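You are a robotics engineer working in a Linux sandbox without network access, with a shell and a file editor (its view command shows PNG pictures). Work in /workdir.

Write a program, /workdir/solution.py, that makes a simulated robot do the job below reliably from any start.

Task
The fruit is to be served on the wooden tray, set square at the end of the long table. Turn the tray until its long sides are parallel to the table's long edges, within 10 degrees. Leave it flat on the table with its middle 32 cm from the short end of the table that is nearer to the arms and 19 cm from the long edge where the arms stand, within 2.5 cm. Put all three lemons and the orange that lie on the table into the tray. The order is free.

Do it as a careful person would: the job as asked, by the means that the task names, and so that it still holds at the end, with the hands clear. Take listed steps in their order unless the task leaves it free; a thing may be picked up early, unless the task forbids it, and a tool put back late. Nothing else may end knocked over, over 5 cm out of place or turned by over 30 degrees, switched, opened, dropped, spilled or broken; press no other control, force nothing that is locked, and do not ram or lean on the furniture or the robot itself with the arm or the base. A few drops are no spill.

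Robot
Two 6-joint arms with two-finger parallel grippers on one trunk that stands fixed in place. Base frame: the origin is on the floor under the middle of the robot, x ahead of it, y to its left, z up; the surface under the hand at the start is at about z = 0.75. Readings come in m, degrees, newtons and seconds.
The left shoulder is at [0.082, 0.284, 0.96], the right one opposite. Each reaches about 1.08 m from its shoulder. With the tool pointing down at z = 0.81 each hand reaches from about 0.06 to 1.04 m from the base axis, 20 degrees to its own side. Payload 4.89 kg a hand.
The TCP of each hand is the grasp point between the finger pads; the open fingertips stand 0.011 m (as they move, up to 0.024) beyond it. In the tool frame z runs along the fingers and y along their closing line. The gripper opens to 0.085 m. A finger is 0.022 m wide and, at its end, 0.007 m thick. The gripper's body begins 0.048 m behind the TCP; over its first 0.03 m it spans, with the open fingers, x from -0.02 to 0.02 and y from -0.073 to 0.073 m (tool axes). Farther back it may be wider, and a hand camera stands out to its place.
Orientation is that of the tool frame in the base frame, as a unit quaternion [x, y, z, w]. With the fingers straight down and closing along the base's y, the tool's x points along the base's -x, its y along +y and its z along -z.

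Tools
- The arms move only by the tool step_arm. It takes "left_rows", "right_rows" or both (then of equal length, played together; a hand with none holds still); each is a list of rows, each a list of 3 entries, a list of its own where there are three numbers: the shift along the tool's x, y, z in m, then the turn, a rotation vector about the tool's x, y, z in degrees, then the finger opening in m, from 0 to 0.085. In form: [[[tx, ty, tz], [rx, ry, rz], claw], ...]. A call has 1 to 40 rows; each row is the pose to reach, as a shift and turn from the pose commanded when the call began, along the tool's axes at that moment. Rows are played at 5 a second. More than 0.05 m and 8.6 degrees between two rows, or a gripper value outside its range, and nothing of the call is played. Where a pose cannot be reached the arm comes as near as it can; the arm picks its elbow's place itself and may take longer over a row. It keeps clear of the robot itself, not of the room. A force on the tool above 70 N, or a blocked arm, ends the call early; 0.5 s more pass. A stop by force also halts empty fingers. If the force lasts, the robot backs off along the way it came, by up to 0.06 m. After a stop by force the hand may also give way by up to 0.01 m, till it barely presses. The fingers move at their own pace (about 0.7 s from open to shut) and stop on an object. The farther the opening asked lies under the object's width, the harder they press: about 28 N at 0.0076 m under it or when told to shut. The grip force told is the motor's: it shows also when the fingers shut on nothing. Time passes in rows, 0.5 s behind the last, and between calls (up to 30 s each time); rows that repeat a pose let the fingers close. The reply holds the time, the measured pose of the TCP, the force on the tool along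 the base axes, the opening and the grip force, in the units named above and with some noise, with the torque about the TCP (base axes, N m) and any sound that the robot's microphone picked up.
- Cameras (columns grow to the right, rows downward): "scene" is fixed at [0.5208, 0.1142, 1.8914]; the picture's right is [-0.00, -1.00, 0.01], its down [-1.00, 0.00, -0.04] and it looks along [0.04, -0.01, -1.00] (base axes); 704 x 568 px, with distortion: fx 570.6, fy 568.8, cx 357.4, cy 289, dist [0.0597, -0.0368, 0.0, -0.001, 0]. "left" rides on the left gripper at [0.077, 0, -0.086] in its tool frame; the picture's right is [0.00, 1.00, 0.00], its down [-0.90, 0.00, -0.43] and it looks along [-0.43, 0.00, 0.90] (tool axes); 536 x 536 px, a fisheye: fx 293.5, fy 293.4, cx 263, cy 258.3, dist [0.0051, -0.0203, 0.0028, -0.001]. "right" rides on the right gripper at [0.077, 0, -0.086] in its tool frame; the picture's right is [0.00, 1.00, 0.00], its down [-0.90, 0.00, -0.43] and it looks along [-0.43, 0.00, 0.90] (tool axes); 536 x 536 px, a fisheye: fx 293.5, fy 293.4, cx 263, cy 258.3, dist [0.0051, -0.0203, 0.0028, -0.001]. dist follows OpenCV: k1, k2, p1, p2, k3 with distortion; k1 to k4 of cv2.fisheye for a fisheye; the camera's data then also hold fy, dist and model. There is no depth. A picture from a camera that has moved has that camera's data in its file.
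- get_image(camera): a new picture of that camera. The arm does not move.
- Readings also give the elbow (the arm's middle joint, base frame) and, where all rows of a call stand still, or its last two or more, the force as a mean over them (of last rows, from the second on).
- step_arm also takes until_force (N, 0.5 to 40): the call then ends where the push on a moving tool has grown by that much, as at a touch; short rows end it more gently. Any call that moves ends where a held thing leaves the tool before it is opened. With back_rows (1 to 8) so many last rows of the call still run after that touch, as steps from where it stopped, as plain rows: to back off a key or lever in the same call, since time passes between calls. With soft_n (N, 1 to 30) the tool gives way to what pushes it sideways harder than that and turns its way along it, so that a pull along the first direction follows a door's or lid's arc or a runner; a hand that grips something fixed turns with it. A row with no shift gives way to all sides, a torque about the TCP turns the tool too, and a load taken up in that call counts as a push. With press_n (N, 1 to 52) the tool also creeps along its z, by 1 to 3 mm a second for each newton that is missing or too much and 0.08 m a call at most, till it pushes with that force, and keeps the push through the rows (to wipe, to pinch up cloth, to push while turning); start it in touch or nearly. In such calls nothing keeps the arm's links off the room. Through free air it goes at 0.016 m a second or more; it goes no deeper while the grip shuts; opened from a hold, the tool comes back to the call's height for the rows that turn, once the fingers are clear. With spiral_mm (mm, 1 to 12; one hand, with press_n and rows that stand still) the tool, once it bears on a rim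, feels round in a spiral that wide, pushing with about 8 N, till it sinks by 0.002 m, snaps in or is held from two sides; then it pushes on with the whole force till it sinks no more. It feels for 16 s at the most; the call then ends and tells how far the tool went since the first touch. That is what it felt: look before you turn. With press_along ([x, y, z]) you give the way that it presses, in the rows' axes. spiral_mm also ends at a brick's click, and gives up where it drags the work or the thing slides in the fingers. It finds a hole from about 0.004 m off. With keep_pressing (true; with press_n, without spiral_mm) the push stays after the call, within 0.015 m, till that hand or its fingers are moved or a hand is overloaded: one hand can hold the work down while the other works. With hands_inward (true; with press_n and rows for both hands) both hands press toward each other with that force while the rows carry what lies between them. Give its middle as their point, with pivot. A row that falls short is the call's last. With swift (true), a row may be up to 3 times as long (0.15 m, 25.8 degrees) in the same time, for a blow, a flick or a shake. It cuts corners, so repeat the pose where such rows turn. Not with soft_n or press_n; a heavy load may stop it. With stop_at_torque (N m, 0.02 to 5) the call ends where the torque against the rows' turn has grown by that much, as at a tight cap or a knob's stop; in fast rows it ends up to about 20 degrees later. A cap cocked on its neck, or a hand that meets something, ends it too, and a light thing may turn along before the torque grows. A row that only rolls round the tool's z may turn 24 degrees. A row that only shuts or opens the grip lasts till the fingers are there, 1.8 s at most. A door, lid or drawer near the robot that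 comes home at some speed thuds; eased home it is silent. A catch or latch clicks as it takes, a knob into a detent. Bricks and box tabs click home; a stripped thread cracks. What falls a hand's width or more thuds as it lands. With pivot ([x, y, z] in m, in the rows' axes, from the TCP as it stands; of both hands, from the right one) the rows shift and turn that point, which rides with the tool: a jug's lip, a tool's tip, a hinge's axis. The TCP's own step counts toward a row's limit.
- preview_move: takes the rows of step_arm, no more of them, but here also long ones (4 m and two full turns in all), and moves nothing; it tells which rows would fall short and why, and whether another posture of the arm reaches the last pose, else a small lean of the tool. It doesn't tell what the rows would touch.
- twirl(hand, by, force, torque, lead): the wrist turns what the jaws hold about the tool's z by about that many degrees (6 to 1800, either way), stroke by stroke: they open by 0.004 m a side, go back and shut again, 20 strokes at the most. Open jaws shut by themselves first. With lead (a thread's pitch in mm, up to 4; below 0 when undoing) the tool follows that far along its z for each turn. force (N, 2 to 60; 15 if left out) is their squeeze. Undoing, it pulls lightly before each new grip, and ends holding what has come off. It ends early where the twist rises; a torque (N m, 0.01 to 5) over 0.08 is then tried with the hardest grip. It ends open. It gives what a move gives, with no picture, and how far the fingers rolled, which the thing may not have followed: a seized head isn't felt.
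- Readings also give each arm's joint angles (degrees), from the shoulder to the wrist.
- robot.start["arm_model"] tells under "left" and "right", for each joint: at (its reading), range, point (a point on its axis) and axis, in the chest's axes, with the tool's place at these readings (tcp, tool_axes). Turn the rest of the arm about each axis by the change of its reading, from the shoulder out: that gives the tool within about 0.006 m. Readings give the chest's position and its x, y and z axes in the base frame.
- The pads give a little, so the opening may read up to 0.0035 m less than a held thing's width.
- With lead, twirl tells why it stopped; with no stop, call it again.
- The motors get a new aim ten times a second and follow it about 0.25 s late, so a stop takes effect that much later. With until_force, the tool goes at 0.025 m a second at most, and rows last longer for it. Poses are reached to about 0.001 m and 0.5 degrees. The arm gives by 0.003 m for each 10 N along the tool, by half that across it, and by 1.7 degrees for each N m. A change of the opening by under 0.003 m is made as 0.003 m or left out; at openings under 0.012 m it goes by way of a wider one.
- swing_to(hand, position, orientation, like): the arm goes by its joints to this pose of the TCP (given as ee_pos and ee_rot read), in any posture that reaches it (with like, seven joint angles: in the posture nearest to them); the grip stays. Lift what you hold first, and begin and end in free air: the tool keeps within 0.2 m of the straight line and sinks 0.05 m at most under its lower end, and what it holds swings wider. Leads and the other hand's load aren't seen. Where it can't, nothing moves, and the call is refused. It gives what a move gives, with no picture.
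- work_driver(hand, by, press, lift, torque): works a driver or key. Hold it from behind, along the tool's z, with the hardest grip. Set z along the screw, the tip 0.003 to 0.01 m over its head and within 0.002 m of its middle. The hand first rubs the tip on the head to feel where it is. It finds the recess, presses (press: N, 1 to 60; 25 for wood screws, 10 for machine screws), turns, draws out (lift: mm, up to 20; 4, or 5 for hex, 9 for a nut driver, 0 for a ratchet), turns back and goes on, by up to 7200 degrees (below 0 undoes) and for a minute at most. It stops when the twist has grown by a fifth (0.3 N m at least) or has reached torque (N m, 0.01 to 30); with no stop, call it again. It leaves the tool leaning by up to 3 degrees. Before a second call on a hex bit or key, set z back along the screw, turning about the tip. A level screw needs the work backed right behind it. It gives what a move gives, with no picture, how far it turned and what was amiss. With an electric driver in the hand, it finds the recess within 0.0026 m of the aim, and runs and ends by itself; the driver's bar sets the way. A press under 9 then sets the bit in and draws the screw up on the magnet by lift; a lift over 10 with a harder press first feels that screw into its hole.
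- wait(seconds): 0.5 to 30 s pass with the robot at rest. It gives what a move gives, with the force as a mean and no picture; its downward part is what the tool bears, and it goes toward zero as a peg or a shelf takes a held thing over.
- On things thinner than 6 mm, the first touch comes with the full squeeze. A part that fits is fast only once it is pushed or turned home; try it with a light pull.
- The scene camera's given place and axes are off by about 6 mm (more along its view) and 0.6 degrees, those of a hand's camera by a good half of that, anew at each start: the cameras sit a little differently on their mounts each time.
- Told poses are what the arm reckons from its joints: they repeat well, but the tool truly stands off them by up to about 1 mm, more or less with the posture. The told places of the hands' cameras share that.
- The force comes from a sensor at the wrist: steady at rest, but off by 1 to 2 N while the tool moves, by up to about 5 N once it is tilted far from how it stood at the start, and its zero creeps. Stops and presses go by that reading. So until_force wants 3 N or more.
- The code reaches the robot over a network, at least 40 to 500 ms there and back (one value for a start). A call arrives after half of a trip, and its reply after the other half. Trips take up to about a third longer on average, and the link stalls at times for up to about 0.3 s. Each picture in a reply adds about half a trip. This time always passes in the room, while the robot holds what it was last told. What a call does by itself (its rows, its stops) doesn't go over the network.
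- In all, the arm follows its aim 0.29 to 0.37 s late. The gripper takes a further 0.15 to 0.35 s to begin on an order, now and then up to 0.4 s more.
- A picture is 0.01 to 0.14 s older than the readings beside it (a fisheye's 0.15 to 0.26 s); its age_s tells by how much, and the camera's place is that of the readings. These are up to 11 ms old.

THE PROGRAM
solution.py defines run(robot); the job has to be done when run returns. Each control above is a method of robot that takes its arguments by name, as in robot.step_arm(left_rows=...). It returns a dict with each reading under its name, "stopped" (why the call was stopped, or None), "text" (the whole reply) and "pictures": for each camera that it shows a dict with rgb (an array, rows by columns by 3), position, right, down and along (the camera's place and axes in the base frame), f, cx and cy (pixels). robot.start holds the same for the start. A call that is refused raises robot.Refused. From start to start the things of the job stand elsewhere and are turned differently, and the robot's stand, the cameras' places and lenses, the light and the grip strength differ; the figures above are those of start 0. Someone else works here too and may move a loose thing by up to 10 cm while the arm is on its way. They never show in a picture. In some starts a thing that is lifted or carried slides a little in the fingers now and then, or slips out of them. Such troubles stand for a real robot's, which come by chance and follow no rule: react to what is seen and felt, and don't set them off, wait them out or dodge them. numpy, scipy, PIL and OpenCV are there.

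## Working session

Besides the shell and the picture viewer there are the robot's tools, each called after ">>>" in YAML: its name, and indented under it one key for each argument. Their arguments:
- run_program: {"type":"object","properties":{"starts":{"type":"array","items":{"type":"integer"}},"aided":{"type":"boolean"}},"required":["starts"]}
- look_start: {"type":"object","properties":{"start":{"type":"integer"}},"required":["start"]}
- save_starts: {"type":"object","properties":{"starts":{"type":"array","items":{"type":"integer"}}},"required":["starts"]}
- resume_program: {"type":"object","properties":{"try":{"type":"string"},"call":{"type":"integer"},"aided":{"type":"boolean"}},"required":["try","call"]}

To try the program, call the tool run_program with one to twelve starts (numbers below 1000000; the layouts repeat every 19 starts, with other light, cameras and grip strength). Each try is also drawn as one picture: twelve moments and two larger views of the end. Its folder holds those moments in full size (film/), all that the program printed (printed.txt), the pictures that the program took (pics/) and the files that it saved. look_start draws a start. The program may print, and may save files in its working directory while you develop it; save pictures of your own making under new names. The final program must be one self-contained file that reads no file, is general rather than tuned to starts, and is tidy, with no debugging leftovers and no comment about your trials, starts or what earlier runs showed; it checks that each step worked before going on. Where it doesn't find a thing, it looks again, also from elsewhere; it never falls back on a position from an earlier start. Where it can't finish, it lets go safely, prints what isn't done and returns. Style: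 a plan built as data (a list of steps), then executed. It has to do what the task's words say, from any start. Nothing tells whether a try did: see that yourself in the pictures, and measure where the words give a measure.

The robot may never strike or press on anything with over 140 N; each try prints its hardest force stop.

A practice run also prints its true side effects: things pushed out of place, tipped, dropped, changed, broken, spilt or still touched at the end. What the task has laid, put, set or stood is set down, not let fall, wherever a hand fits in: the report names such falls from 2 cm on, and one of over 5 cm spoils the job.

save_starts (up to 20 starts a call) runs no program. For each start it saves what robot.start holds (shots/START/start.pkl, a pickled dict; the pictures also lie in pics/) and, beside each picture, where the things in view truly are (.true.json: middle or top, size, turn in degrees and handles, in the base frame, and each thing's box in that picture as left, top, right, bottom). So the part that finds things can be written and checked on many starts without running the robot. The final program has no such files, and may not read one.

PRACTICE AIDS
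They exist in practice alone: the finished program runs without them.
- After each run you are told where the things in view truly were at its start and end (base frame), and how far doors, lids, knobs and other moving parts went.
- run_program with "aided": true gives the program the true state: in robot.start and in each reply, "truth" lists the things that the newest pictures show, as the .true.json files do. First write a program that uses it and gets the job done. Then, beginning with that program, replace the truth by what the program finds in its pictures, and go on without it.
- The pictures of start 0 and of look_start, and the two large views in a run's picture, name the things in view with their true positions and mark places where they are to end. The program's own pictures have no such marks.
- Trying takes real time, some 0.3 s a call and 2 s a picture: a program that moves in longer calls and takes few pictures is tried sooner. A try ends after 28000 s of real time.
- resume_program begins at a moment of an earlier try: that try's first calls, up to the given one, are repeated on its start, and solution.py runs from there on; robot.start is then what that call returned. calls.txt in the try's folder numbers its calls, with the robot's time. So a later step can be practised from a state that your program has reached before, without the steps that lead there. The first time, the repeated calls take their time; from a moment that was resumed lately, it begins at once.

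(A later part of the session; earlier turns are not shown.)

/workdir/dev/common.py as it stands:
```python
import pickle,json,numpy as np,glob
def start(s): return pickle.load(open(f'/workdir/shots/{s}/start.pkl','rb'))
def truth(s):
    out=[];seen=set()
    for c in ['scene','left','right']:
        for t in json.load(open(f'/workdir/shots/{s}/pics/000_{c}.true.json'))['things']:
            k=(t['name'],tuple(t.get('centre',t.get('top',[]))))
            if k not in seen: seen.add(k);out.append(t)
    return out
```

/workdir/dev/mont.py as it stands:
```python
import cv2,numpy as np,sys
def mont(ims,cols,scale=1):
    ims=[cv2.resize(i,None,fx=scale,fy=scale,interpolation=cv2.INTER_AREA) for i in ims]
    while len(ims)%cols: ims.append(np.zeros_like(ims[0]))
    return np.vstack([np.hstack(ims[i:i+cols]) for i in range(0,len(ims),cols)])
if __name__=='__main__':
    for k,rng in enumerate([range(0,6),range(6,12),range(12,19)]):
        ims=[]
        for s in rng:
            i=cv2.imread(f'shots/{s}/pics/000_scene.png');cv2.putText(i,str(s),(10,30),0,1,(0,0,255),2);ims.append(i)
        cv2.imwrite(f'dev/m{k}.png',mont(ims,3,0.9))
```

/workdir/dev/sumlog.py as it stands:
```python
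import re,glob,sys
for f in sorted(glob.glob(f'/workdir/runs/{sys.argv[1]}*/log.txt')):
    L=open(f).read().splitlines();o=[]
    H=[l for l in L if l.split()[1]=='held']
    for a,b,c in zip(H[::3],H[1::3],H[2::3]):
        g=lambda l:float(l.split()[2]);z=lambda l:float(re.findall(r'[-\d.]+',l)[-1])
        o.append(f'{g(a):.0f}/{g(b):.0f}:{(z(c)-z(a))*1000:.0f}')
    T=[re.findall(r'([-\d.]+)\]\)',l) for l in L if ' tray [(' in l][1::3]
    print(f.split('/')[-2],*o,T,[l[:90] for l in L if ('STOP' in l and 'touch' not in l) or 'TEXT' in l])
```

>>> run_program:
  starts: [59,60,61,62,63,64,65,66,67,68,69,70]

```text
start 59: the program ran to its end; ended at 282 s after 128 calls; force stops 0; side effects: none; picture: runs/014_start59/film.png
truly, at the start (base frame, m): wooden tray middle [0.787, 0.26, 0.783], turned -107.0 degrees; table end top [0.74, 0.1, 0.75], turned -90.0 degrees; lemon middle [0.866, -0.316, 0.775], turned -50.0 degrees; tray top [0.787, 0.26, 0.761], turned -107.0 degrees; lemon middle [0.752, -0.123, 0.776], turned 81.0 degrees; lemon middle [0.642, -0.186, 0.778], turned -170.0 degrees; orange middle [0.947, -0.189, 0.784], turned -123.0 degrees
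truly, at the end (base frame, m): wooden tray middle [0.771, 0.175, 0.781], turned -94.0 degrees; table end top [0.74, 0.1, 0.75], turned -90.0 degrees; lemon middle [0.839, 0.217, 0.784], turned -4.0 degrees; tray top [0.771, 0.175, 0.759], turned -94.0 degrees; lemon middle [0.769, 0.133, 0.785], turned 66.0 degrees; lemon middle [0.713, 0.257, 0.787], turned -180.0 degrees; orange middle [0.82, 0.037, 0.793], turned -118.0 degrees
truly, parts that move: easel back leg turns from 0 (shut) to 26 (open) degrees: 14.5 at the start, 14.5 to 26 on the way, 14.5 at the end; wing nut turns from -180 (shut) to 0 (open) degrees: -0 at the start, -0 to -0 on the way, -0 at the end; easel back leg turns from 0 (shut) to 26 (open) degrees: 14.5 at the start, 14.5 to 14.5 on the way, 14.5 at the end; easel back leg turns from 0 (shut) to 26 (open) degrees: 26 at the start, 26 to 26 on the way, 26 at the end
The tray is set and the fruit is served.

start 60: the program ran to its end; ended at 330 s after 129 calls; force stops 0; side effects: none; picture: runs/014_start60/film.png
truly, at the start (base frame, m): wooden tray middle [0.736, 0.26, 0.783], turned -107.0 degrees; table end top [0.69, 0.1, 0.75], turned -90.0 degrees; lemon middle [0.816, -0.316, 0.775], turned -50.0 degrees; tray top [0.736, 0.26, 0.761], turned -107.0 degrees; lemon middle [0.693, -0.149, 0.776], turned -103.0 degrees; lemon middle [0.62, -0.334, 0.778], turned -90.0 degrees; orange middle [0.897, -0.189, 0.784], turned -123.0 degrees; sketched canvas middle [0.781, -0.567, 0.891], turned -94.0 degrees; tied ruscus bunch middle [0.942, -0.296, 1.038], turned -90.0 degrees; table easel middle [0.774, -0.562, 0.855], turned -94.0 degrees
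truly, at the end (base frame, m): wooden tray middle [0.72, 0.175, 0.781], turned -94.0 degrees; table end top [0.69, 0.1, 0.75], turned -90.0 degrees; lemon middle [0.774, 0.035, 0.784], turned -49.0 degrees; tray top [0.72, 0.175, 0.759], turned -94.0 degrees; lemon middle [0.666, 0.253, 0.785], turned -113.0 degrees; lemon middle [0.718, 0.127, 0.787], turned -113.0 degrees; orange middle [0.781, 0.248, 0.793], turned -132.0 degrees; sketched canvas middle [0.781, -0.567, 0.891], turned -94.0 degrees; table easel middle [0.774, -0.562, 0.855], turned -94.0 degrees
truly, parts that move: easel back leg turns from 0 (shut) to 26 (open) degrees: 14.5 at the start, 14.5 to 26 on the way, 14.5 at the end; wing nut turns from -180 (shut) to 0 (open) degrees: -0 at the start, -0 to -0 on the way, -0 at the end; easel back leg turns from 0 (shut) to 26 (open) degrees: 14.5 at the start, 14.5 to 14.5 on the way, 14.5 at the end; easel back leg turns from 0 (shut) to 26 (open) degrees: 26 at the start, 26 to 26 on the way, 26 at the end
The tray is set and the fruit is served.

start 61: the program ran to its end; ended at 309 s after 129 calls; force stops 0; side effects: none; picture: runs/014_start61/film.png
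truly, at the start (base frame, m): wooden tray middle [0.687, 0.31, 0.783], turned -107.0 degrees; table end top [0.64, 0.15, 0.75], turned -90.0 degrees; lemon middle [0.766, -0.266, 0.775], turned -50.0 degrees; tray top [0.687, 0.31, 0.761], turned -107.0 degrees; lemon middle [0.592, -0.127, 0.776], turned -134.0 degrees; lemon middle [0.57, -0.284, 0.778], turned -90.0 degrees; orange middle [0.847, -0.139, 0.784], turned -123.0 degrees; tied ruscus bunch middle [0.892, -0.246, 1.038], turned -90.0 degrees; sketched canvas middle [0.731, -0.517, 0.891], turned -94.0 degrees; table easel middle [0.724, -0.512, 0.855], turned -94.0 degrees; easel back leg middle [0.766, -0.515, 0.85], turned to 26.0 degrees (shut 0.0, open 26.0); glass vase middle [0.861, -0.263, 0.842], turned -90.0 degrees; linen placemat middle [0.675, -0.552, 0.751], its own corners [[0.561, -0.393, 0.751], [0.563, -0.713, 0.751], [0.789, -0.711, 0.751], [0.787, -0.391, 0.751]], 100% lying open; half burnt candle middle [0.885, -0.572, 0.892], turned -70.0 degrees; glass candle holder middle [0.885, -0.572, 0.81], turned -90.0 degrees; half burnt candle middle [0.875, 0.043, 0.803], turned -70.0 degrees
truly, at the end (base frame, m): wooden tray middle [0.672, 0.224, 0.781], turned -94.0 degrees; table end top [0.64, 0.15, 0.75], turned -90.0 degrees; lemon middle [0.723, 0.083, 0.784], turned -47.0 degrees; tray top [0.672, 0.224, 0.759], turned -94.0 degrees; lemon middle [0.617, 0.301, 0.785], turned -139.0 degrees; lemon middle [0.668, 0.175, 0.787], turned -110.0 degrees; orange middle [0.738, 0.327, 0.793], turned -123.0 degrees; sketched canvas middle [0.731, -0.517, 0.891], turned -94.0 degrees; table easel middle [0.724, -0.512, 0.855], turned -94.0 degrees; paper slip middle [0.592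, -0.672, 0.755], its own corners [[0.586, -0.652, 0.756], [0.586, -0.691, 0.755], [0.599, -0.691, 0.755], [0.599, -0.652, 0.756]], 100% lying open; flat paint brush middle [0.616, -0.682, 0.76], turned 97.0 degrees; ball pen middle [0.605, -0.68, 0.76], turned -82.0 degrees; easel back leg middle [0.766, -0.515, 0.85], turned to 26.0 degrees (shut 0.0, open 26.0); glass palette middle [0.621, -0.666, 0.753], turned -88.0 degrees; linen placemat middle [0.675, -0.552, 0.751], its own corners [[0.561, -0.393, 0.751], [0.563, -0.713, 0.751], [0.789, -0.711, 0.751], [0.787, -0.391, 0.751]], 100% lying open; workshop card middle [0.669, -0.653, 0.751], its own corners [[0.578, -0.591, 0.751], [0.575, -0.711, 0.751], [0.76, -0.714, 0.751], [0.763, -0.594, 0.751]], 100% lying open
truly, parts that move: easel back leg turns from 0 (shut) to 26 (open) degrees: 26 at the start, 14.5 to 26 on the way, 26 at the end; wing nut turns from -180 (shut) to 0 (open) degrees: -0 at the start, -0 to -0 on the way, -0 at the end; easel back leg turns from 0 (shut) to 26 (open) degrees: 14.5 at the start, 14.5 to 14.5 on the way, 14.5 at the end; easel back leg turns from 0 (shut) to 26 (open) degrees: 26 at the start, 26 to 26 on the way, 26 at the end
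The tray is set and the fruit is served.

start 62: the program ran to its end; ended at 304 s after 126 calls; force stops 0; side effects: none; picture: runs/014_start62/film.png
truly, at the start (base frame, m): wooden tray middle [0.787, 0.31, 0.783], turned -107.0 degrees; table end top [0.74, 0.15, 0.75], turned -90.0 degrees; lemon middle [0.866, -0.266, 0.775], turned -50.0 degrees; tray top [0.787, 0.31, 0.761], turned -107.0 degrees; lemon middle [0.767, -0.148, 0.776], turned 110.0 degrees; lemon middle [0.673, -0.116, 0.778], turned 41.0 degrees; orange middle [0.947, -0.139, 0.784], turned -123.0 degrees; sketched canvas middle [0.831, -0.517, 0.891], turned -94.0 degrees; table easel middle [0.824, -0.512, 0.855], turned -94.0 degrees; easel back leg middle [0.866, -0.515, 0.85], turned to 26.0 degrees (shut 0.0, open 26.0); tied ruscus bunch middle [0.992, -0.246, 1.038], turned -90.0 degrees; linen placemat middle [0.775, -0.552, 0.751], its own corners [[0.661, -0.393, 0.751], [0.663, -0.713, 0.751], [0.889, -0.711, 0.751], [0.887, -0.391, 0.751]], 100% lying open; glass vase middle [0.961, -0.263, 0.842], turned -90.0 degrees; half burnt candle middle [0.985, -0.572, 0.892], turned -70.0 degrees; workshop card middle [0.769, -0.653, 0.751], its own corners [[0.678, -0.591, 0.751], [0.675, -0.711, 0.751], [0.86, -0.714, 0.751], [0.863, -0.594, 0.751]], 100% lying open; glass palette middle [0.721, -0.666, 0.753], turned -88.0 degrees
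truly, at the end (base frame, m): wooden tray middle [0.771, 0.223, 0.781], turned -94.0 degrees; table end top [0.74, 0.15, 0.75], turned -90.0 degrees; lemon middle [0.824, 0.081, 0.784], turned -24.0 degrees; tray top [0.771, 0.223, 0.759], turned -94.0 degrees; lemon middle [0.705, 0.157, 0.785], turned 116.0 degrees; lemon middle [0.718, 0.306, 0.787], turned 46.0 degrees; orange middle [0.828, 0.23, 0.793], turned -107.0 degrees
truly, parts that move: easel back leg turns from 0 (shut) to 26 (open) degrees: 26 at the start, 14.5 to 26 on the way, 14.5 at the end; wing nut turns from -180 (shut) to 0 (open) degrees: -0 at the start, -0 to -0 on the way, -0 at the end; easel back leg turns from 0 (shut) to 26 (open) degrees: 26 at the start, 26 to 26 on the way, 26 at the end; easel back leg turns from 0 (shut) to 26 (open) degrees: 14.5 at the start, 14.5 to 14.5 on the way, 14.5 at the end
The tray is set and the fruit is served.

start 63: the program ran to its end; ended at 314 s after 145 calls; force stops 0; side effects: none; picture: runs/014_start63/film.png
truly, at the start (base frame, m): wooden tray middle [0.737, 0.36, 0.783], turned -107.0 degrees; table end top [0.69, 0.2, 0.75], turned -90.0 degrees; lemon middle [0.816, -0.216, 0.775], turned -50.0 degrees; tray top [0.737, 0.36, 0.761], turned -107.0 degrees; lemon middle [0.667, -0.067, 0.776], turned 98.0 degrees; lemon middle [0.62, -0.234, 0.778], turned -90.0 degrees; orange middle [0.897, -0.089, 0.784], turned -123.0 degrees; tied ruscus bunch middle [0.942, -0.196, 1.038], turned -90.0 degrees; sketched canvas middle [0.781, -0.467, 0.891], turned -94.0 degrees; glass vase middle [0.911, -0.213, 0.842], turned -90.0 degrees; table easel middle [0.774, -0.462, 0.855], turned -94.0 degrees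; easel back leg middle [0.816, -0.465, 0.85], turned to 26.0 degrees (shut 0.0, open 26.0); linen placemat middle [0.725, -0.502, 0.751], its own corners [[0.611, -0.343, 0.751], [0.613, -0.663, 0.751], [0.839, -0.661, 0.751], [0.837, -0.341, 0.751]], 100% lying open; half burnt candle middle [0.935, -0.522, 0.892], turned -70.0 degrees; glass candle holder middle [0.935, -0.522, 0.81], turned -90.0 degrees; half burnt candle middle [0.925, 0.093, 0.803], turned -70.0 degrees
truly, at the end (base frame, m): wooden tray middle [0.72, 0.274, 0.781], turned -94.0 degrees; table end top [0.69, 0.2, 0.75], turned -90.0 degrees; lemon middle [0.782, 0.285, 0.784], turned -89.0 degrees; tray top [0.72, 0.274, 0.759], turned -94.0 degrees; lemon middle [0.664, 0.358, 0.785], turned 120.0 degrees; lemon middle [0.66, 0.209, 0.788], turned -114.0 degrees; orange middle [0.77, 0.139, 0.793], turned -138.0 degrees; sketched canvas middle [0.781, -0.467, 0.891], turned -94.0 degrees; paper slip middle [0.642, -0.622, 0.755], its own corners [[0.636, -0.602, 0.756], [0.636, -0.641, 0.755], [0.649, -0.641, 0.755], [0.649, -0.602, 0.756]], 100% lying open; ball pen middle [0.655, -0.63, 0.76], turned -82.0 degrees; flat paint brush middle [0.666, -0.632, 0.76], turned 97.0 degrees; table easel middle [0.774, -0.462, 0.855], turned -94.0 degrees; glass palette middle [0.671, -0.616, 0.753], turned -88.0 degrees; linen placemat middle [0.725, -0.502, 0.751], its own corners [[0.611, -0.343, 0.751], [0.613, -0.663, 0.751], [0.839, -0.661, 0.751], [0.837, -0.341, 0.751]], 100% lying open
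truly, parts that move: easel back leg turns from 0 (shut) to 26 (open) degrees: 26 at the start, 14.5 to 26 on the way, 14.5 at the end; wing nut turns from -180 (shut) to 0 (open) degrees: -0 at the start, -0 to -0 on the way, -0 at the end; easel back leg turns from 0 (shut) to 26 (open) degrees: 14.5 at the start, 14.5 to 14.5 on the way, 14.5 at the end; easel back leg turns from 0 (shut) to 26 (open) degrees: 26 at the start, 26 to 26 on the way, 26 at the end
The tray is set and the fruit is served.

start 64: the program ran to its end; ended at 313 s after 126 calls; force stops 0; side effects: none; picture: runs/014_start64/film.png
truly, at the start (base frame, m): wooden tray middle [0.687, 0.36, 0.783], turned -107.0 degrees; table end top [0.64, 0.2, 0.75], turned -90.0 degrees; lemon middle [0.766, -0.216, 0.775], turned -50.0 degrees; tray top [0.687, 0.36, 0.761], turned -107.0 degrees; lemon middle [0.582, -0.037, 0.776], turned 104.0 degrees; lemon middle [0.57, -0.234, 0.778], turned -90.0 degrees; orange middle [0.847, -0.089, 0.784], turned -123.0 degrees; tied ruscus bunch middle [0.892, -0.196, 1.038], turned -90.0 degrees; glass vase middle [0.861, -0.213, 0.842], turned -90.0 degrees; half burnt candle middle [0.875, 0.093, 0.803], turned -70.0 degrees; sketched canvas middle [0.731, -0.467, 0.891], turned -94.0 degrees; candle glass middle [0.876, 0.091, 0.818], turned -90.0 degrees; table easel middle [0.724, -0.462, 0.855], turned -94.0 degrees; easel back leg middle [0.766, -0.465, 0.85], turned to 26.0 degrees (shut 0.0, open 26.0); wing nut middle [0.994, 0.074, 0.937], turned to -0.0 degrees (shut -180.0, open 0.0); linen placemat middle [0.675, -0.502, 0.751], its own corners [[0.561, -0.343, 0.751], [0.563, -0.663, 0.751], [0.789,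 -0.661, 0.751], [0.787, -0.341, 0.751]], 100% lying open
truly, at the end (base frame, m): wooden tray middle [0.67, 0.277, 0.781], turned -94.0 degrees; table end top [0.64, 0.2, 0.75], turned -90.0 degrees; lemon middle [0.736, 0.344, 0.784], turned -69.0 degrees; tray top [0.67, 0.277, 0.759], turned -94.0 degrees; lemon middle [0.616, 0.363, 0.785], turned 119.0 degrees; lemon middle [0.666, 0.232, 0.787], turned -79.0 degrees; orange middle [0.717, 0.139, 0.793], turned -108.0 degrees; sketched canvas middle [0.731, -0.467, 0.891], turned -94.0 degrees; paper slip middle [0.592, -0.622, 0.755], its own corners [[0.586, -0.602, 0.756], [0.586, -0.641, 0.755], [0.599, -0.641, 0.755], [0.599, -0.602, 0.756]], 100% lying open; table easel middle [0.724, -0.462, 0.855], turned -94.0 degrees; flat paint brush middle [0.616, -0.632, 0.76], turned 97.0 degrees; ball pen middle [0.605, -0.63, 0.76], turned -82.0 degrees; glass palette middle [0.621, -0.616, 0.753], turned -88.0 degrees; easel back leg middle [0.766, -0.465, 0.85], turned to 26.0 degrees (shut 0.0, open 26.0); linen placemat middle [0.675, -0.502, 0.751], its own corners [[0.561, -0.343, 0.751], [0.563, -0.663, 0.751], [0.789, -0.661, 0.751], [0.787, -0.341, 0.751]], 100% lying open; workshop card middle [0.669, -0.603, 0.751], its own corners [[0.578, -0.541, 0.751], [0.575, -0.661, 0.751], [0.76, -0.664, 0.751], [0.763, -0.544, 0.751]], 100% lying open
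truly, parts that move: easel back leg turns from 0 (shut) to 26 (open) degrees: 26 at the start, 14.5 to 26 on the way, 26 at the end; wing nut turns from -180 (shut) to 0 (open) degrees: -0 at the start, -0 to -0 on the way, -0 at the end; easel back leg turns from 0 (shut) to 26 (open) degrees: 26 at the start, 26 to 26 on the way, 26 at the end; easel back leg turns from 0 (shut) to 26 (open) degrees: 14.5 at the start, 14.5 to 14.5 on the way, 14.5 at the end
The tray is set and the fruit is served.

start 65: the program ran to its end; ended at 291 s after 132 calls; force stops 0; side effects: none; picture: runs/014_start65/film.png
truly, at the start (base frame, m): wooden tray middle [0.687, 0.31, 0.783], turned -107.0 degrees; table end top [0.64, 0.15, 0.75], turned -90.0 degrees; lemon middle [0.766, -0.266, 0.775], turned -50.0 degrees; tray top [0.687, 0.31, 0.761], turned -107.0 degrees; lemon middle [0.618, -0.137, 0.776], turned -163.0 degrees; lemon middle [0.57, -0.284, 0.778], turned -90.0 degrees; orange middle [0.847, -0.139, 0.784], turned -123.0 degrees; tied ruscus bunch middle [0.892, -0.246, 1.038], turned -90.0 degrees; sketched canvas middle [0.731, -0.517, 0.891], turned -94.0 degrees; glass vase middle [0.861, -0.263, 0.842], turned -90.0 degrees; table easel middle [0.724, -0.512, 0.855], turned -94.0 degrees; easel back leg middle [0.766, -0.515, 0.85], turned to 26.0 degrees (shut 0.0, open 26.0); half burnt candle middle [0.875, 0.043, 0.803], turned -70.0 degrees; candle glass middle [0.876, 0.041, 0.818], turned -90.0 degrees
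truly, at the end (base frame, m): wooden tray middle [0.67, 0.224, 0.781], turned -94.0 degrees; table end top [0.64, 0.15, 0.75], turned -90.0 degrees; lemon middle [0.739, 0.321, 0.784], turned -49.0 degrees; tray top [0.67, 0.224, 0.759], turned -94.0 degrees; lemon middle [0.615, 0.302, 0.785], turned -158.0 degrees; lemon middle [0.668, 0.176, 0.787], turned -105.0 degrees; orange middle [0.72, 0.085, 0.793], turned -118.0 degrees; sketched canvas middle [0.731, -0.517, 0.891], turned -94.0 degrees; table easel middle [0.724, -0.512, 0.855], turned -94.0 degrees; paper slip middle [0.592, -0.672, 0.755], its own corners [[0.586, -0.652, 0.756], [0.586, -0.691, 0.755], [0.599, -0.691, 0.755], [0.599, -0.652, 0.756]], 100% lying open; flat paint brush middle [0.616, -0.682, 0.76], turned 97.0 degrees; ball pen middle [0.605, -0.68, 0.76], turned -82.0 degrees; easel back leg middle [0.766, -0.515, 0.85], turned to 26.0 degrees (shut 0.0, open 26.0); glass palette middle [0.621, -0.666, 0.753], turned -88.0 degrees; linen placemat middle [0.675, -0.552, 0.751], its own corners [[0.561, -0.393, 0.751], [0.563, -0.713, 0.751], [0.789, -0.711, 0.751], [0.787, -0.391, 0.751]], 100% lying open; workshop card middle [0.669, -0.653, 0.751], its own corners [[0.578, -0.591, 0.751], [0.575, -0.711, 0.751], [0.76, -0.714, 0.751], [0.763, -0.594, 0.751]], 100% lying open
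truly, parts that move: easel back leg turns from 0 (shut) to 26 (open) degrees: 26 at the start, 14.5 to 26 on the way, 26 at the end; wing nut turns from -180 (shut) to 0 (open) degrees: -0 at the start, -0 to -0 on the way, -0 at the end; easel back leg turns from 0 (shut) to 26 (open) degrees: 26 at the start, 26 to 26 on the way, 26 at the end; easel back leg turns from 0 (shut) to 26 (open) degrees: 14.5 at the start, 14.5 to 14.5 on the way, 14.5 at the end
The tray is set and the fruit is served.

start 66: the program ran to its end; ended at 352 s after 128 calls; force stops 0; side effects: none; picture: runs/014_start66/film.png
truly, at the start (base frame, m): wooden tray middle [0.737, 0.31, 0.783], turned -107.0 degrees; table end top [0.69, 0.15, 0.75], turned -90.0 degrees; lemon middle [0.816, -0.266, 0.775], turned -50.0 degrees; tray top [0.737, 0.31, 0.761], turned -107.0 degrees; lemon middle [0.585, -0.107, 0.776], turned -40.0 degrees; lemon middle [0.62, -0.284, 0.778], turned -90.0 degrees; orange middle [0.897, -0.139, 0.784], turned -123.0 degrees; tied ruscus bunch middle [0.942, -0.246, 1.038], turned -90.0 degrees
truly, at the end (base frame, m): wooden tray middle [0.721, 0.224, 0.781], turned -94.0 degrees; table end top [0.69, 0.15, 0.75], turned -90.0 degrees; lemon middle [0.79, 0.321, 0.784], turned -50.0 degrees; tray top [0.721, 0.224, 0.759], turned -94.0 degrees; lemon middle [0.67, 0.299, 0.785], turned -39.0 degrees; lemon middle [0.717, 0.175, 0.787], turned -110.0 degrees; orange middle [0.769, 0.087, 0.793], turned -113.0 degrees; sketched canvas middle [0.781, -0.517, 0.891], turned -94.0 degrees; table easel middle [0.774, -0.512, 0.855], turned -94.0 degrees; paper slip middle [0.642, -0.672, 0.755], its own corners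 [[0.636, -0.652, 0.756], [0.636, -0.691, 0.755], [0.649, -0.691, 0.755], [0.649, -0.652, 0.756]], 100% lying open; flat paint brush middle [0.666, -0.682, 0.76], turned 97.0 degrees; ball pen middle [0.655, -0.68, 0.76], turned -82.0 degrees; glass palette middle [0.671, -0.666, 0.753], turned -88.0 degrees
truly, parts that move: easel back leg turns from 0 (shut) to 26 (open) degrees: 14.5 at the start, 14.5 to 26 on the way, 14.5 at the end; wing nut turns from -180 (shut) to 0 (open) degrees: -0 at the start, -0 to -0 on the way, -0 at the end; easel back leg turns from 0 (shut) to 26 (open) degrees: 14.5 at the start, 14.5 to 14.5 on the way, 14.5 at the end; easel back leg turns from 0 (shut) to 26 (open) degrees: 26 at the start, 26 to 26 on the way, 26 at the end
The tray is set and the fruit is served.

start 67: the program ran to its end; ended at 282 s after 130 calls; force stops 0; side effects: none; picture: runs/014_start67/film.png
truly, at the start (base frame, m): wooden tray middle [0.737, 0.26, 0.783], turned -107.0 degrees; table end top [0.69, 0.1, 0.75], turned -90.0 degrees; lemon middle [0.816, -0.316, 0.775], turned -50.0 degrees; tray top [0.737, 0.26, 0.761], turned -107.0 degrees; lemon middle [0.689, -0.165, 0.776], turned 134.0 degrees; lemon middle [0.573, -0.172, 0.778], turned -90.0 degrees; orange middle [0.897, -0.189, 0.784], turned -123.0 degrees; sketched canvas middle [0.781, -0.567, 0.891], turned -94.0 degrees; tied ruscus bunch middle [0.942, -0.296, 1.038], turned -90.0 degrees; table easel middle [0.774, -0.562, 0.855], turned -94.0 degrees; easel back leg middle [0.816, -0.565, 0.85], turned to 26.0 degrees (shut 0.0, open 26.0); glass vase middle [0.911, -0.313, 0.842], turned -90.0 degrees; linen placemat middle [0.725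, -0.602, 0.751], its own corners [[0.611, -0.443, 0.751], [0.613, -0.763, 0.751], [0.839, -0.761, 0.751], [0.837, -0.441, 0.751]], 100% lying open; half burnt candle middle [0.935, -0.622, 0.892], turned -70.0 degrees; glass candle holder middle [0.935, -0.622, 0.81], turned -90.0 degrees; workshop card middle [0.719, -0.703, 0.751], its own corners [[0.628, -0.641, 0.751], [0.625, -0.761, 0.751], [0.81, -0.764, 0.751], [0.813, -0.644, 0.751]], 100% lying open
truly, at the end (base frame, m): wooden tray middle [0.722, 0.174, 0.781], turned -94.0 degrees; table end top [0.69, 0.1, 0.75], turned -90.0 degrees; lemon middle [0.776, 0.031, 0.784], turned -44.0 degrees; tray top [0.722, 0.174, 0.759], turned -94.0 degrees; lemon middle [0.719, 0.13, 0.785], turned 140.0 degrees; lemon middle [0.664, 0.249, 0.787], turned -110.0 degrees; orange middle [0.783, 0.246, 0.793], turned -132.0 degrees; sketched canvas middle [0.781, -0.567, 0.891], turned -94.0 degrees; table easel middle [0.774, -0.562, 0.855], turned -94.0 degrees
truly, parts that move: easel back leg turns from 0 (shut) to 26 (open) degrees: 26 at the start, 14.5 to 26 on the way, 14.5 at the end; wing nut turns from -180 (shut) to 0 (open) degrees: -0 at the start, -0 to -0 on the way, -0 at the end; easel back leg turns from 0 (shut) to 26 (open) degrees: 14.5 at the start, 14.5 to 14.5 on the way, 14.5 at the end; easel back leg turns from 0 (shut) to 26 (open) degrees: 26 at the start, 26 to 26 on the way, 26 at the end
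The tray is set and the fruit is served.

start 68: the program ran to its end; ended at 324 s after 125 calls; force stops 0; side effects: none; picture: runs/014_start68/film.png
truly, at the start (base frame, m): wooden tray middle [0.787, 0.26, 0.783], turned -107.0 degrees; table end top [0.74, 0.1, 0.75], turned -90.0 degrees; lemon middle [0.866, -0.316, 0.775], turned -50.0 degrees; tray top [0.787, 0.26, 0.761], turned -107.0 degrees; lemon middle [0.756, -0.126, 0.776], turned -69.0 degrees; lemon middle [0.67, -0.334, 0.778], turned -90.0 degrees; orange middle [0.947, -0.189, 0.784], turned -123.0 degrees; sketched canvas middle [0.831, -0.567, 0.891], turned -94.0 degrees; table easel middle [0.824, -0.562, 0.855], turned -94.0 degrees; easel back leg middle [0.866, -0.565, 0.85], turned to 26.0 degrees (shut 0.0, open 26.0); tied ruscus bunch middle [0.992, -0.296, 1.038], turned -90.0 degrees; linen placemat middle [0.775, -0.602, 0.751], its own corners [[0.661, -0.443, 0.751], [0.663, -0.763, 0.751], [0.889, -0.761, 0.751], [0.887, -0.441, 0.751]], 100% lying open; glass vase middle [0.961, -0.313, 0.842], turned -90.0 degrees
truly, at the end (base frame, m): wooden tray middle [0.77, 0.176, 0.781], turned -94.0 degrees; table end top [0.74, 0.1, 0.75], turned -90.0 degrees; lemon middle [0.826, 0.033, 0.784], turned -45.0 degrees; tray top [0.77, 0.176, 0.759], turned -94.0 degrees; lemon middle [0.716, 0.25, 0.785], turned -59.0 degrees; lemon middle [0.765, 0.129, 0.787], turned -115.0 degrees; orange middle [0.835, 0.246, 0.793], turned -74.0 degrees
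truly, parts that move: easel back leg turns from 0 (shut) to 26 (open) degrees: 26 at the start, 14.5 to 26 on the way, 14.5 at the end; wing nut turns from -180 (shut) to 0 (open) degrees: -0 at the start, -0 to -0 on the way, -0 at the end; easel back leg turns from 0 (shut) to 26 (open) degrees: 14.5 at the start, 14.5 to 14.5 on the way, 14.5 at the end; easel back leg turns from 0 (shut) to 26 (open) degrees: 26 at the start, 26 to 26 on the way, 26 at the end
The tray is set and the fruit is served.

start 69: the program ran to its end; ended at 334 s after 130 calls; force stops 0; side effects: none; picture: runs/014_start69/film.png
truly, at the start (base frame, m): wooden tray middle [0.736, 0.31, 0.783], turned -107.0 degrees; table end top [0.69, 0.15, 0.75], turned -90.0 degrees; lemon middle [0.816, -0.266, 0.775], turned -50.0 degrees; tray top [0.736, 0.31, 0.761], turned -107.0 degrees; lemon middle [0.707, -0.133, 0.776], turned 107.0 degrees; lemon middle [0.614, -0.12, 0.778], turned 111.0 degrees; orange middle [0.897, -0.139, 0.784], turned -123.0 degrees; tied ruscus bunch middle [0.942, -0.246, 1.038], turned -90.0 degrees
truly, at the end (base frame, m): wooden tray middle [0.72, 0.225, 0.781], turned -94.0 degrees; table end top [0.69, 0.15, 0.75], turned -90.0 degrees; lemon middle [0.777, 0.086, 0.784], turned -24.0 degrees; tray top [0.72, 0.225, 0.759], turned -94.0 degrees; lemon middle [0.654, 0.158, 0.785], turned 113.0 degrees; lemon middle [0.665, 0.308, 0.787], turned 116.0 degrees; orange middle [0.78, 0.241, 0.793], turned -127.0 degrees; sketched canvas middle [0.781, -0.517, 0.891], turned -94.0 degrees; table easel middle [0.774, -0.512, 0.855], turned -94.0 degrees; paper slip middle [0.642, -0.672, 0.755], its own corners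 [[0.636, -0.652, 0.756], [0.636, -0.691, 0.755], [0.649, -0.691, 0.755], [0.649, -0.652, 0.756]], 100% lying open; flat paint brush middle [0.666, -0.681, 0.76], turned 97.0 degrees; ball pen middle [0.655, -0.68, 0.76], turned -82.0 degrees; glass palette middle [0.671, -0.666, 0.753], turned -88.0 degrees
truly, parts that move: easel back leg turns from 0 (shut) to 26 (open) degrees: 14.5 at the start, 14.5 to 26 on the way, 14.5 at the end; wing nut turns from -180 (shut) to 0 (open) degrees: -0 at the start, -0 to -0 on the way, -0 at the end; easel back leg turns from 0 (shut) to 26 (open) degrees: 14.5 at the start, 14.5 to 14.5 on the way, 14.5 at the end; easel back leg turns from 0 (shut) to 26 (open) degrees: 26 at the start, 26 to 26 on the way, 26 at the end
The tray is set and the fruit is served.

start 70: the program ran to its end; ended at 324 s after 126 calls; force stops 0; side effects: none; picture: runs/014_start70/film.png
truly, at the start (base frame, m): wooden tray middle [0.787, 0.31, 0.783], turned -107.0 degrees; table end top [0.74, 0.15, 0.75], turned -90.0 degrees; lemon middle [0.866, -0.266, 0.775], turned -50.0 degrees; tray top [0.787, 0.31, 0.761], turned -107.0 degrees; lemon middle [0.767, -0.148, 0.776], turned 110.0 degrees; lemon middle [0.677, -0.11, 0.778], turned 105.0 degrees; orange middle [0.947, -0.139, 0.784], turned -123.0 degrees; tied ruscus bunch middle [0.992, -0.246, 1.038], turned -90.0 degrees; sketched canvas middle [0.831, -0.517, 0.891], turned -94.0 degrees; glass vase middle [0.961, -0.263, 0.842], turned -90.0 degrees; table easel middle [0.824, -0.512, 0.855], turned -94.0 degrees; easel back leg middle [0.866, -0.515, 0.85], turned to 26.0 degrees (shut 0.0, open 26.0); linen placemat middle [0.775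, -0.552, 0.751], its own corners [[0.661, -0.393, 0.751], [0.663, -0.713, 0.751], [0.889, -0.711, 0.751], [0.887, -0.391, 0.751]], 100% lying open
truly, at the end (base frame, m): wooden tray middle [0.771, 0.224, 0.781], turned -94.0 degrees; table end top [0.74, 0.15, 0.75], turned -90.0 degrees; lemon middle [0.835, 0.234, 0.785], turned -29.0 degrees; tray top [0.771, 0.224, 0.759], turned -94.0 degrees; lemon middle [0.707, 0.158, 0.785], turned 115.0 degrees; lemon middle [0.718, 0.305, 0.787], turned 119.0 degrees; orange middle [0.818, 0.112, 0.793], turned -77.0 degrees
truly, parts that move: easel back leg turns from 0 (shut) to 26 (open) degrees: 26 at the start, 14.5 to 26 on the way, 14.5 at the end; wing nut turns from -180 (shut) to 0 (open) degrees: -0 at the start, -0 to -0 on the way, -0 at the end; easel back leg turns from 0 (shut) to 26 (open) degrees: 14.5 at the start, 14.5 to 14.5 on the way, 14.5 at the end; easel back leg turns from 0 (shut) to 26 (open) degrees: 26 at the start, 26 to 26 on the way, 26 at the end
The tray is set and the fruit is served.
```

```bash
cd /workdir; python dev/sumlog.py 014; grep -h "Looking" runs/014_*/log.txt; echo; cat runs/013_start56/log.txt | cut -c1-260; echo; cat runs/014_start63/log.txt | cut -c1-220
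```

```text
014_start59 10/11:9 13/12:9 14/14:9 14/14:9 [['-5.1', '-4.9']] []
014_start60 16/17:9 21/19:9 19/19:9 14/14:9 [['-5.3', '-3.7']] [' 283.6    STOP stopped in row 3 (right hand): the held thing left the tool; the commanded ']
014_start61 16/16:10 10/17:9 15/15:16 14/13:9 [['-6.1', '-3.7']] [' 181.2    STOP stopped in row 3 (right hand): the held thing left the tool; the commanded ']
014_start62 14/14:9 14/13:9 13/14:9 20/19:9 [['-4.7', '-4.3']] []
014_start63 18/18:10 18/15:11 15/15:10 15/15:9 [['-5.9', '-3.8'], ['-6.6', '-7.3']] []
014_start64 11/11:9 12/12:9 11/11:9 13/13:9 [['-5.5', '-4.3']] []
014_start65 15/15:10 11/10:10 18/17:9 14/14:9 [['-4.1', '-4.2']] []
014_start66 12/12:9 10/15:9 12/12:8 13/12:9 [['-4.6', '-4.1']] [' 260.2    STOP stopped in row 3 (left hand): the held thing left the tool; the commanded p']
014_start67 11/11:9 10/10:13 10/11:16 14/14:9 [['-4.5', '-5.2']] [' 240.9    STOP stopped in row 3 (right hand): the held thing left the tool; the commanded ']
014_start68 16/16:10 14/14:9 17/17:9 10/18:9 [['-4.1', '-5.3']] [' 150.2    STOP stopped in row 3 (left hand): the held thing left the tool; the commanded p']
014_start69 18/18:9 14/13:9 12/12:9 18/19:9 [['-5.5', '-3.8']] []
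014_start70 12/12:11 18/18:9 19/19:14 18/18:10 [['-6.4', '-3.4']] []

  43.7 survey [0.43 0.28 0.  ] [0.5454 0.5756 0.0044] [ 0.7378  0.3601 -0.2968] [[0.909, -0.207, 0.061, 0.19], [0.929, 0.09, 0.049, 0.136]] [[-0.06, -0.95, -0.0], [-0.01, -0.73, 0.08]]
  57.5 look [ 0.7379  0.3602 -0.2962] [ 0.7216  0.2743 -0.0657] [('o', [0.9, -0.092], 1), ('l', [0.669, -0.08], 1), ('l', [0.813, -0.21], 1), ('l', [0.622, -0.228], 1)]
  68.8  see tray [ 0.7375  0.3592 -0.2943]
  76.5  tray [(0.0108, [1.3, 4.2, -0.5]), (0.0108, [-3.1, -6.7, 2.3])]
  80.7  tray [(0.0108, [1.6, 6.3, -6.0]), (0.0108, [-0.6, -5.6, -4.3])]
  84.5    STOP stopped in row 5 (left hand): touch [1.0, 3.8, -0.6] [-0.2, -0.7, -1.1]
  85.8    STOP stopped in row 3 (right hand): touch [1.1, 0.7, -0.7] [1.4, 0.1, 1.1]
  85.8  tray [(0.0108, [1.1, 0.7, -0.7]), (0.0108, [1.4, 0.1, 1.1])]
 112.0 look [ 0.722   0.2746 -0.0658] [ 0.7216  0.2743 -0.0654] [('l', [0.669, -0.077], 1), ('o', [0.9, -0.091], 1), ('l', [0.814, -0.211], 1), ('l', [0.622, -0.229], 1)]
 112.0  grasp lemon [ 0.669 -0.077  0.775] 0.0249 20 [0.1 0.1] left 0.076 [20.  0.] [0.67 0.35] [20.  0.]
 117.7  see tray [ 0.722   0.2741 -0.0656]
 117.7  close [ 0.6676 -0.0755  0.7757] 0.0257 205 True
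 117.7  grasp lemon [ 0.668 -0.075  0.776] 0.0257 205 [0.1] left 0.077 [25.  0.] [0.67 0.35] [20.  0.]
 136.9  held 12.4 0.0452 0.0492 [0.4, 0.1, 1.0] [ 0.667 -0.076  0.776]
 144.5  held 12.9 0.0452 0.0492 [0.2, 0.2, -1.2] [0.669 0.353 0.798]
 147.1    STOP stopped in row 9 (left hand): touch [0.4, -0.3, -0.1] [0.5, 0.3, -0.2]
 147.1  held 13.2 0.0452 0.0492 [0.4, -0.3, -0.1] [0.669 0.353 0.785]
 153.3  grasp lemon [ 0.622 -0.229  0.779] 0.0288 270 [0.7 0.6] right 0.085 [75.  0.] [0.66 0.2 ] [60.  0.]
 160.6  see tray [ 0.722   0.2739 -0.0658]
 160.6  close [ 0.6206 -0.231   0.7781] 0.0281 265 True
 160.6  grasp lemon [ 0.621 -0.231  0.778] 0.0281 265 [0.5] right 0.084 [70.  0.] [0.66 0.2 ] [60.  0.]
 178.1    STOP stopped in row 3 (right hand): the held thing left the tool; the commanded pose is now the measured one [-0.1, -0.2, -1.2] [0.0, -0.4, -1.4]
 179.4  held 11.7 0.051 0.0547 [-0.2, -0.4, 1.0] [ 0.62  -0.23   0.779]
 187.6  held 11.3 0.051 0.0547 [0.6, -0.5, -0.9] [0.657 0.203 0.802]
 190.3    STOP stopped in row 10 (right hand): touch [0.8, 0.3, -1.0] [-0.4, 0.3, 1.5]
 190.3  held 11.3 0.051 0.0547 [-0.4, 0.3, 1.5] [0.658 0.203 0.788]
 196.4  grasp lemon [ 0.814 -0.211  0.775] 0.025 115 [2.1 2.4] left 0.083 [-25.  35.] [0.78 0.28] [ 0. 35.]
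 207.6  see tray [ 0.7219  0.2732 -0.0666]
 207.6  close [ 0.8165 -0.2141  0.7751] 0.0251 140 True
 207.6  grasp lemon [ 0.816 -0.214  0.775] 0.0251 140 [1.4] left 0.08 [-15.  35.] [0.78 0.28] [ 0. 35.]
 224.9  held 14.2 0.0473 0.0511 [-0.6, -0.1, 0.0] [ 0.816 -0.214  0.778]
 233.3  held 13.5 0.0473 0.0511 [0.6, -0.2, -1.0] [0.785 0.284 0.802]
 236.1    STOP stopped in row 11 (left hand): touch [1.1, -0.9, 0.8] [-0.1, 0.3, 0.1]
 236.1  held 13.8 0.0473 0.0511 [1.1, -0.9, 0.8] [0.784 0.284 0.787]
 242.5  grasp orange [ 0.9   -0.091  0.784] 0.0337 0 [1.7 2.6] left 0.085 [-50.  30.] [0.77 0.13] [-60.  30.]
 246.4  see tray [ 0.7218  0.2724 -0.0687]
 246.4  close [ 0.9    -0.0915  0.7843] 0.0343 0 True
 246.4  grasp orange [ 0.9   -0.091  0.784] 0.0343 0 [1.8] left 0.085 [-50.  30.] [0.77 0.13] [-60.  30.]
 258.5  held 15.7 0.0604 0.0652 [-1.1, 0.1, -0.4] [ 0.901 -0.091  0.784]
 263.7  held 15.0 0.0604 0.0652 [-0.1, 0.1, -2.6] [0.773 0.134 0.81 ]
 266.7    STOP stopped in row 12 (left hand): touch [-0.7, -0.1, 0.3] [0.4, -0.2, -0.2]
 266.7  held 15.2 0.0604 0.0652 [-0.7, -0.1, 0.3] [0.773 0.134 0.793]
 285.9 look [ 0.7219  0.2742 -0.067 ] [ 0.721   0.2748 -0.0683] [('l', [0.67, 0.353], 1), ('l', [0.658, 0.203], 1), ('l', [0.781, 0.283], 1), ('o', [0.77, 0.137], 1)]
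 289.5 PRINT The tray is set and the fruit is served.

  40.8 survey [0.44 0.34 0.01] [0.5451 0.5758 0.0031] [ 0.7376  0.3603 -0.2951] [[0.912, -0.207, 0.061, 0.19], [0.928, 0.09, 0.049, 0.136]] [[-0.07, -1.09, -0.0], [-0.01, -0.73, 0.08]]
  53.9 look [ 0.7374  0.3604 -0.2946] [ 0.721   0.2744 -0.0666] [('l', [0.669, -0.071], 1), ('o', [0.902, -0.092], 1), ('l', [0.816, -0.215], 1), ('l', [0.621, -0.232], 1)]
  64.5  see tray [ 0.7375  0.3605 -0.2929]
  71.5  tray [(0.0109, [0.6, 4.6, 0.4]), (0.0102, [-3.4, -4.9, 1.3])]
  75.6  tray [(0.0109, [1.5, 7.1, -5.9]), (0.0102, [-1.0, -6.1, -3.8])]
  79.1    STOP stopped in row 5 (left hand): touch [-0.2, 2.9, 0.1] [-1.0, -0.3, 1.0]
  80.2    STOP stopped in row 2 (right hand): touch [0.4, 0.9, -1.1] [-0.8, -0.2, 1.0]
  80.2  tray [(0.0109, [0.4, 0.9, -1.1]), (0.0102, [-0.8, -0.2, 1.0])]
 104.7 look [ 0.7208  0.274  -0.0681] [ 0.7207  0.2745 -0.0664] [('l', [0.669, -0.07], 1), ('o', [0.901, -0.091], 1), ('l', [0.62, -0.232], 1), ('l', [0.816, -0.216], 1)]
 104.7  grasp lemon [ 0.669 -0.07   0.775] 0.0254 275 [0.5 0.5] left 0.077 [-80.   0.] [0.67 0.35] [-60.   0.]
 110.2  see tray [ 0.7213  0.2759 -0.0692]
 110.2  close [ 0.6681 -0.0702  0.7751] 0.0251 95 True
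 110.2  grasp lemon [ 0.668 -0.07   0.775] 0.0251 95 [0.5] left 0.076 [-80.   0.] [0.67 0.35] [-60.   0.]
 126.0  held 17.7 0.0436 0.0486 [0.2, 0.4, 1.2] [ 0.668 -0.07   0.776]
 133.5  held 18.0 0.0436 0.0486 [0.5, -0.1, -1.1] [0.666 0.355 0.799]
 136.0    STOP stopped in row 10 (left hand): touch [0.4, 0.2, 0.1] [-0.5, 0.2, -0.1]
 136.0  held 18.4 0.0436 0.0486 [0.4, 0.2, 0.1] [0.667 0.355 0.786]
 142.1  grasp lemon [ 0.62  -0.232  0.778] 0.0283 270 [0.7 0.6] right 0.083 [80.  0.] [0.66 0.21] [60.  0.]
 149.4  see tray [ 0.7212  0.2743 -0.0696]
 149.4  close [ 0.62   -0.2467  0.7673] 0.021 265 False
 149.4  grasp lemon [ 0.62  -0.247  0.767] 0.021 265 [0.5] right 0.068 [80.  0.] [0.66 0.2 ] [60.  0.]
 161.7  held 17.8 0.0477 0.0525 [0.5, 1.1, 0.5] [ 0.621 -0.246  0.778]
 169.8  held 14.6 0.0477 0.0515 [-0.4, 0.3, -1.4] [0.654 0.203 0.801]
 172.1    STOP stopped in row 8 (right hand): touch [-0.1, 0.8, -0.2] [-0.4, 0.8, 0.7]
 172.1  held 14.7 0.0477 0.0515 [-0.4, 0.8, 0.7] [0.653 0.203 0.789]
 178.0  grasp lemon [ 0.816 -0.216  0.775] 0.025 315 [1.5 1.7] left 0.079 [-20.  35.] [0.78 0.29] [ 0. 35.]
 188.9  see tray [ 0.7218  0.2819 -0.0678]
 188.9  close [ 0.8158 -0.2125  0.7746] 0.0246 135 True
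 188.9  grasp lemon [ 0.816 -0.212  0.775] 0.0246 135 [1.5] left 0.079 [-20.  35.] [0.78 0.29] [-60.  35.]
 203.6  held 14.9 0.046 0.0506 [-0.1, 1.0, 0.5] [ 0.816 -0.213  0.778]
 212.1  held 14.7 0.046 0.0506 [0.5, -0.9, -0.3] [0.785 0.294 0.801]
 214.7    STOP stopped in row 10 (left hand): touch [0.6, -1.0, 1.4] [-0.4, 0.4, 0.0]
 214.7  held 15.0 0.046 0.0506 [0.6, -1.0, 1.4] [0.785 0.293 0.788]
 220.6  grasp orange [ 0.901 -0.091  0.785] 0.0345 0 [1.7 2.6] left 0.085 [-45.  30.] [0.77 0.14] [-60.  30.]
 224.4  see tray [ 0.7216  0.282  -0.0689]
 224.4  close [ 0.9007 -0.0912  0.7848] 0.0348 0 True
 224.4  grasp orange [ 0.901 -0.091  0.785] 0.0348 0 [1.7] left 0.085 [-45.  30.] [0.77 0.14] [-60.  30.]
 235.6  held 15.3 0.0613 0.0653 [0.2, -0.2, 0.3] [ 0.901 -0.09   0.785]
 240.9  held 15.0 0.0613 0.0653 [1.1, -0.8, -1.4] [0.773 0.143 0.811]
 243.8    STOP stopped in row 11 (left hand): touch [0.5, -0.7, 0.3] [1.0, -0.3, -0.2]
 243.8  held 15.0 0.0613 0.0653 [0.5, -0.7, 0.3] [0.773 0.143 0.794]
 261.9 look [ 0.7212  0.282  -0.069 ] [ 0.7204  0.2748 -0.0678] [('l', [0.666, 0.363], 1), ('l', [0.664, 0.22], 1), ('l', [0.782, 0.296], 1), ('o', [0.77, 0.148], 1)]
 272.1  see tray [ 0.7217  0.2818 -0.0689]
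 279.4  tray [(0.0102, [-0.8, 3.5, 0.7]), (0.0109, [-0.8, -6.4, -0.1])]
 281.1  tray [(0.0102, [1.1, 5.3, -6.6]), (0.0109, [-1.2, -5.0, -7.3])]
 283.9    STOP stopped in row 3 (left hand): touch [0.8, 1.7, -0.5] [1.6, -0.2, 0.2]
 285.1    STOP stopped in row 3 (right hand): touch [1.9, 1.3, 0.5] [1.0, -0.2, 1.5]
 285.1  tray [(0.0102, [1.9, 1.3, 0.5]), (0.0109, [1.0, -0.2, 1.5])]
 310.1 look [ 0.7197  0.2747 -0.0662] [ 0.7203  0.275  -0.0681] [('l', [0.665, 0.355], 1), ('l', [0.662, 0.212], 1), ('l', [0.781, 0.288], 1), ('o', [0.769, 0.141], 1)]
 313.5 PRINT The tray is set and the fruit is served.
```

```bash
cd /workdir; ls runs/014_start63/pics | grep png | tr '\n' ' '; echo; grep -n "get_image" runs/014_start63/calls.txt | sed -n 1,60p | cut -c1-100; grep -h " close " runs/01[234]_*/log.txt | grep False; cat dev/lib.py
```

```text
000_left.png 000_right.png 000_scene.png 006_scene.png 008_left.png 011_left.png 013_left.png 017_right.png 020_right.png 022_right.png 026_left.png 029_left.png 031_left.png 034_scene.png 039_scene.png 040_left.png 041_right.png 060_left.png 063_left.png 065_scene.png 067_left.png 068_scene.png 071_left.png 088_right.png 089_scene.png 092_right.png 106_left.png 107_scene.png 109_left.png 124_left.png 125_scene.png 127_left.png 141_left.png 143_left.png 145_scene.png 149_scene.png 150_left.png 151_right.png 167_left.png 169_left.png 171_scene.png 
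5:5 8.5 s get_image
7:7 12.8 s get_image
9:9 16.8 s get_image
11:11 19.4 s get_image
14:14 27.5 s get_image
16:16 30.1 s get_image
18:18 33.1 s get_image
21:21 40.8 s get_image
23:23 46.7 s get_image
25:25 50.8 s get_image
27:27 54.0 s get_image
31:31 64.6 s get_image
32:32 64.7 s get_image
33:33 64.8 s get_image
47:47 97.4 s get_image
49:49 101.4 s get_image
51:51 104.8 s get_image
53:53 110.3 s get_image
54:54 110.4 s get_image
56:56 116.3 s get_image
70:70 149.4 s get_image
71:71 149.6 s get_image
74:74 156.8 s get_image
85:85 188.9 s get_image
86:86 189.1 s get_image
88:88 195.1 s get_image
100:100 224.5 s get_image
101:101 224.6 s get_image
103:103 230.7 s get_image
115:115 254.5 s get_image
117:117 258.5 s get_image
119:119 261.9 s get_image
123:123 272.1 s get_image
124:124 272.3 s get_image
125:125 272.4 s get_image
139:139 302.8 s get_image
141:141 306.8 s get_image
143:143 310.2 s get_image
 149.4  close [ 0.62   -0.2467  0.7673] 0.021 265 False
 167.0  close [ 0.5685 -0.2341  0.7776] 0.0276 105 False
import sys,glob,pickle,json,time
sys.path.insert(0,'/workdir/dev')
from common import start,truth
from mont import mont
for f in sorted(glob.glob('/workdir/dev/p[0-9]_*.py')): exec(compile(open(f).read(),f,'exec'))
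def mkview(st,reading,c,pic):
    B=np.vstack([Arm(st,h).body(read_pose(reading,h),reading[h+'_finger_gap']) for h in HANDS])
    return View(c,pic,B)
def true_frames(s):
    T=truth(s%19);te=[t for t in T if t['name']=='table end'][0]['top']
    return np.array([te[0]+.047,te[1]+.16,np.radians(-17)]),np.array([te[0]-.15,te[1]+.375,0]),T
def load(d):
    S=pickle.load(open(d+'/shots.pkl','rb'));s=int(d.rstrip('/').split('start')[-1]);st=start(s%19)
    st0=S[0][3]
    return s,{(tag if tag!='start' else c):mkview(st0,r,c,p) for tag,c,p,r in S}
def fitted(n):
    s,V=load(f'/workdir/runs/004_start{n}');tt,tb,T=true_frames(s)
    t=search_tray([V[c] for c in CAMERAS])
    g=Gauge();g.set_table(search_table([V[c] for c in ['scene','left','right','L1','L2']],t));g.fit(list(V.values()),t)
    return V,g,np.array([tb[0]-.54,tb[1]-.575,0]),T
def plot(xy,c,lim,scale=400,size=4,extra=None):
    (x0,x1),(y0,y1)=lim;im=np.full((int((y1-y0)*scale),int((x1-x0)*scale),3),255,'u1')
    f=lambda p:(int((p[0]-x0)*scale),int((y1-p[1])*scale))
    for g in np.arange(np.ceil(x0*10),x1*10)/10:cv2.line(im,f((g,y0)),f((g,y1)),(220,)*3);cv2.putText(im,f'{g:.1f}',f((g,y0+.005)),0,.3,(0,0,0))
    for g in np.arange(np.ceil(y0*10),y1*10)/10:cv2.line(im,f((x0,g)),f((x1,g)),(220,)*3);cv2.putText(im,f'{g:.1f}',f((x0,g)),0,.3,(0,0,0))
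    if len(xy):
      col=cv2.applyColorMap((np.clip(c,0,1)*255).astype('u1')[:,None],cv2.COLORMAP_TURBO)[:,0]
      for p,k in zip(xy,col):
        a,b=f(p);im[max(b-size//2,0):max(b+size//2+1,0),max(a-size//2,0):max(a+size//2+1,0)]=k
    if extra is not None:
        for p in extra:cv2.circle(im,f(p),0,(0,0,0))
    return im
def picview(path):
    p=json.load(open(path+'.json'));p['rgb']=cv2.imread(path+'.png')[...,::-1].copy();c=path.split('_')[-1]
    B=np.zeros((0,4))
    if c!='scene':
        C=np.array([p['right'],p['down'],p['along']]).T;K=np.array([[0,1,0],[-.902,0,-.431],[-.431,0,.902]]).T
        A=C@K.T;pos=np.array(p['position'])-A@[.077,0,-.087];hb=hand_balls(.085);B=np.c_[pos+hb[:,:3]@A.T,hb[:,3]]
    return View(c,p,B)
def log(*a): print(*a)
def survey_views(d):
    """scene, 3+ over tray, 4 around, fitted"""
    fs=sorted(glob.glob(d+'/pics/*.png'));fs=[f[:-4] for f in fs if '/000_' not in f]
    k=[i for i,f in enumerate(fs) if f.endswith('right')][0]
    views=[picview(f) for f in fs[:k]];around=[picview(f) for f in fs[k:k+4]]
    g=Gauge();g.fit(views,search_tray(views));t=search_table(views,g.tray);tr=g.tray
    g=Gauge();g.set_table(t);g.fit(views+around,tr)
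    return views,around,g
class _R: pass
def offline_job(d):
    n=int(d.split('start')[-1]);views,around,g=survey_views(d)
    r=_R();r.start=dict(start(n%19));j=Job(r);j.gauge=g
    for h in HANDS: r.start[h+'_ee_pos']=PARKED[h][:3]
    table,tray=g.table,g.tray
    vase,glass=find_vase(around,table),find_glass([views[0]]+around[2:],table)
    j.room=Room(table,tray,find_fruit(views+around,tray,table),[p for p in(vase,glass) if p],Leaves([views[0]]+around,vase),find_chair(views+around,table,tray))
    return j,views,around
```

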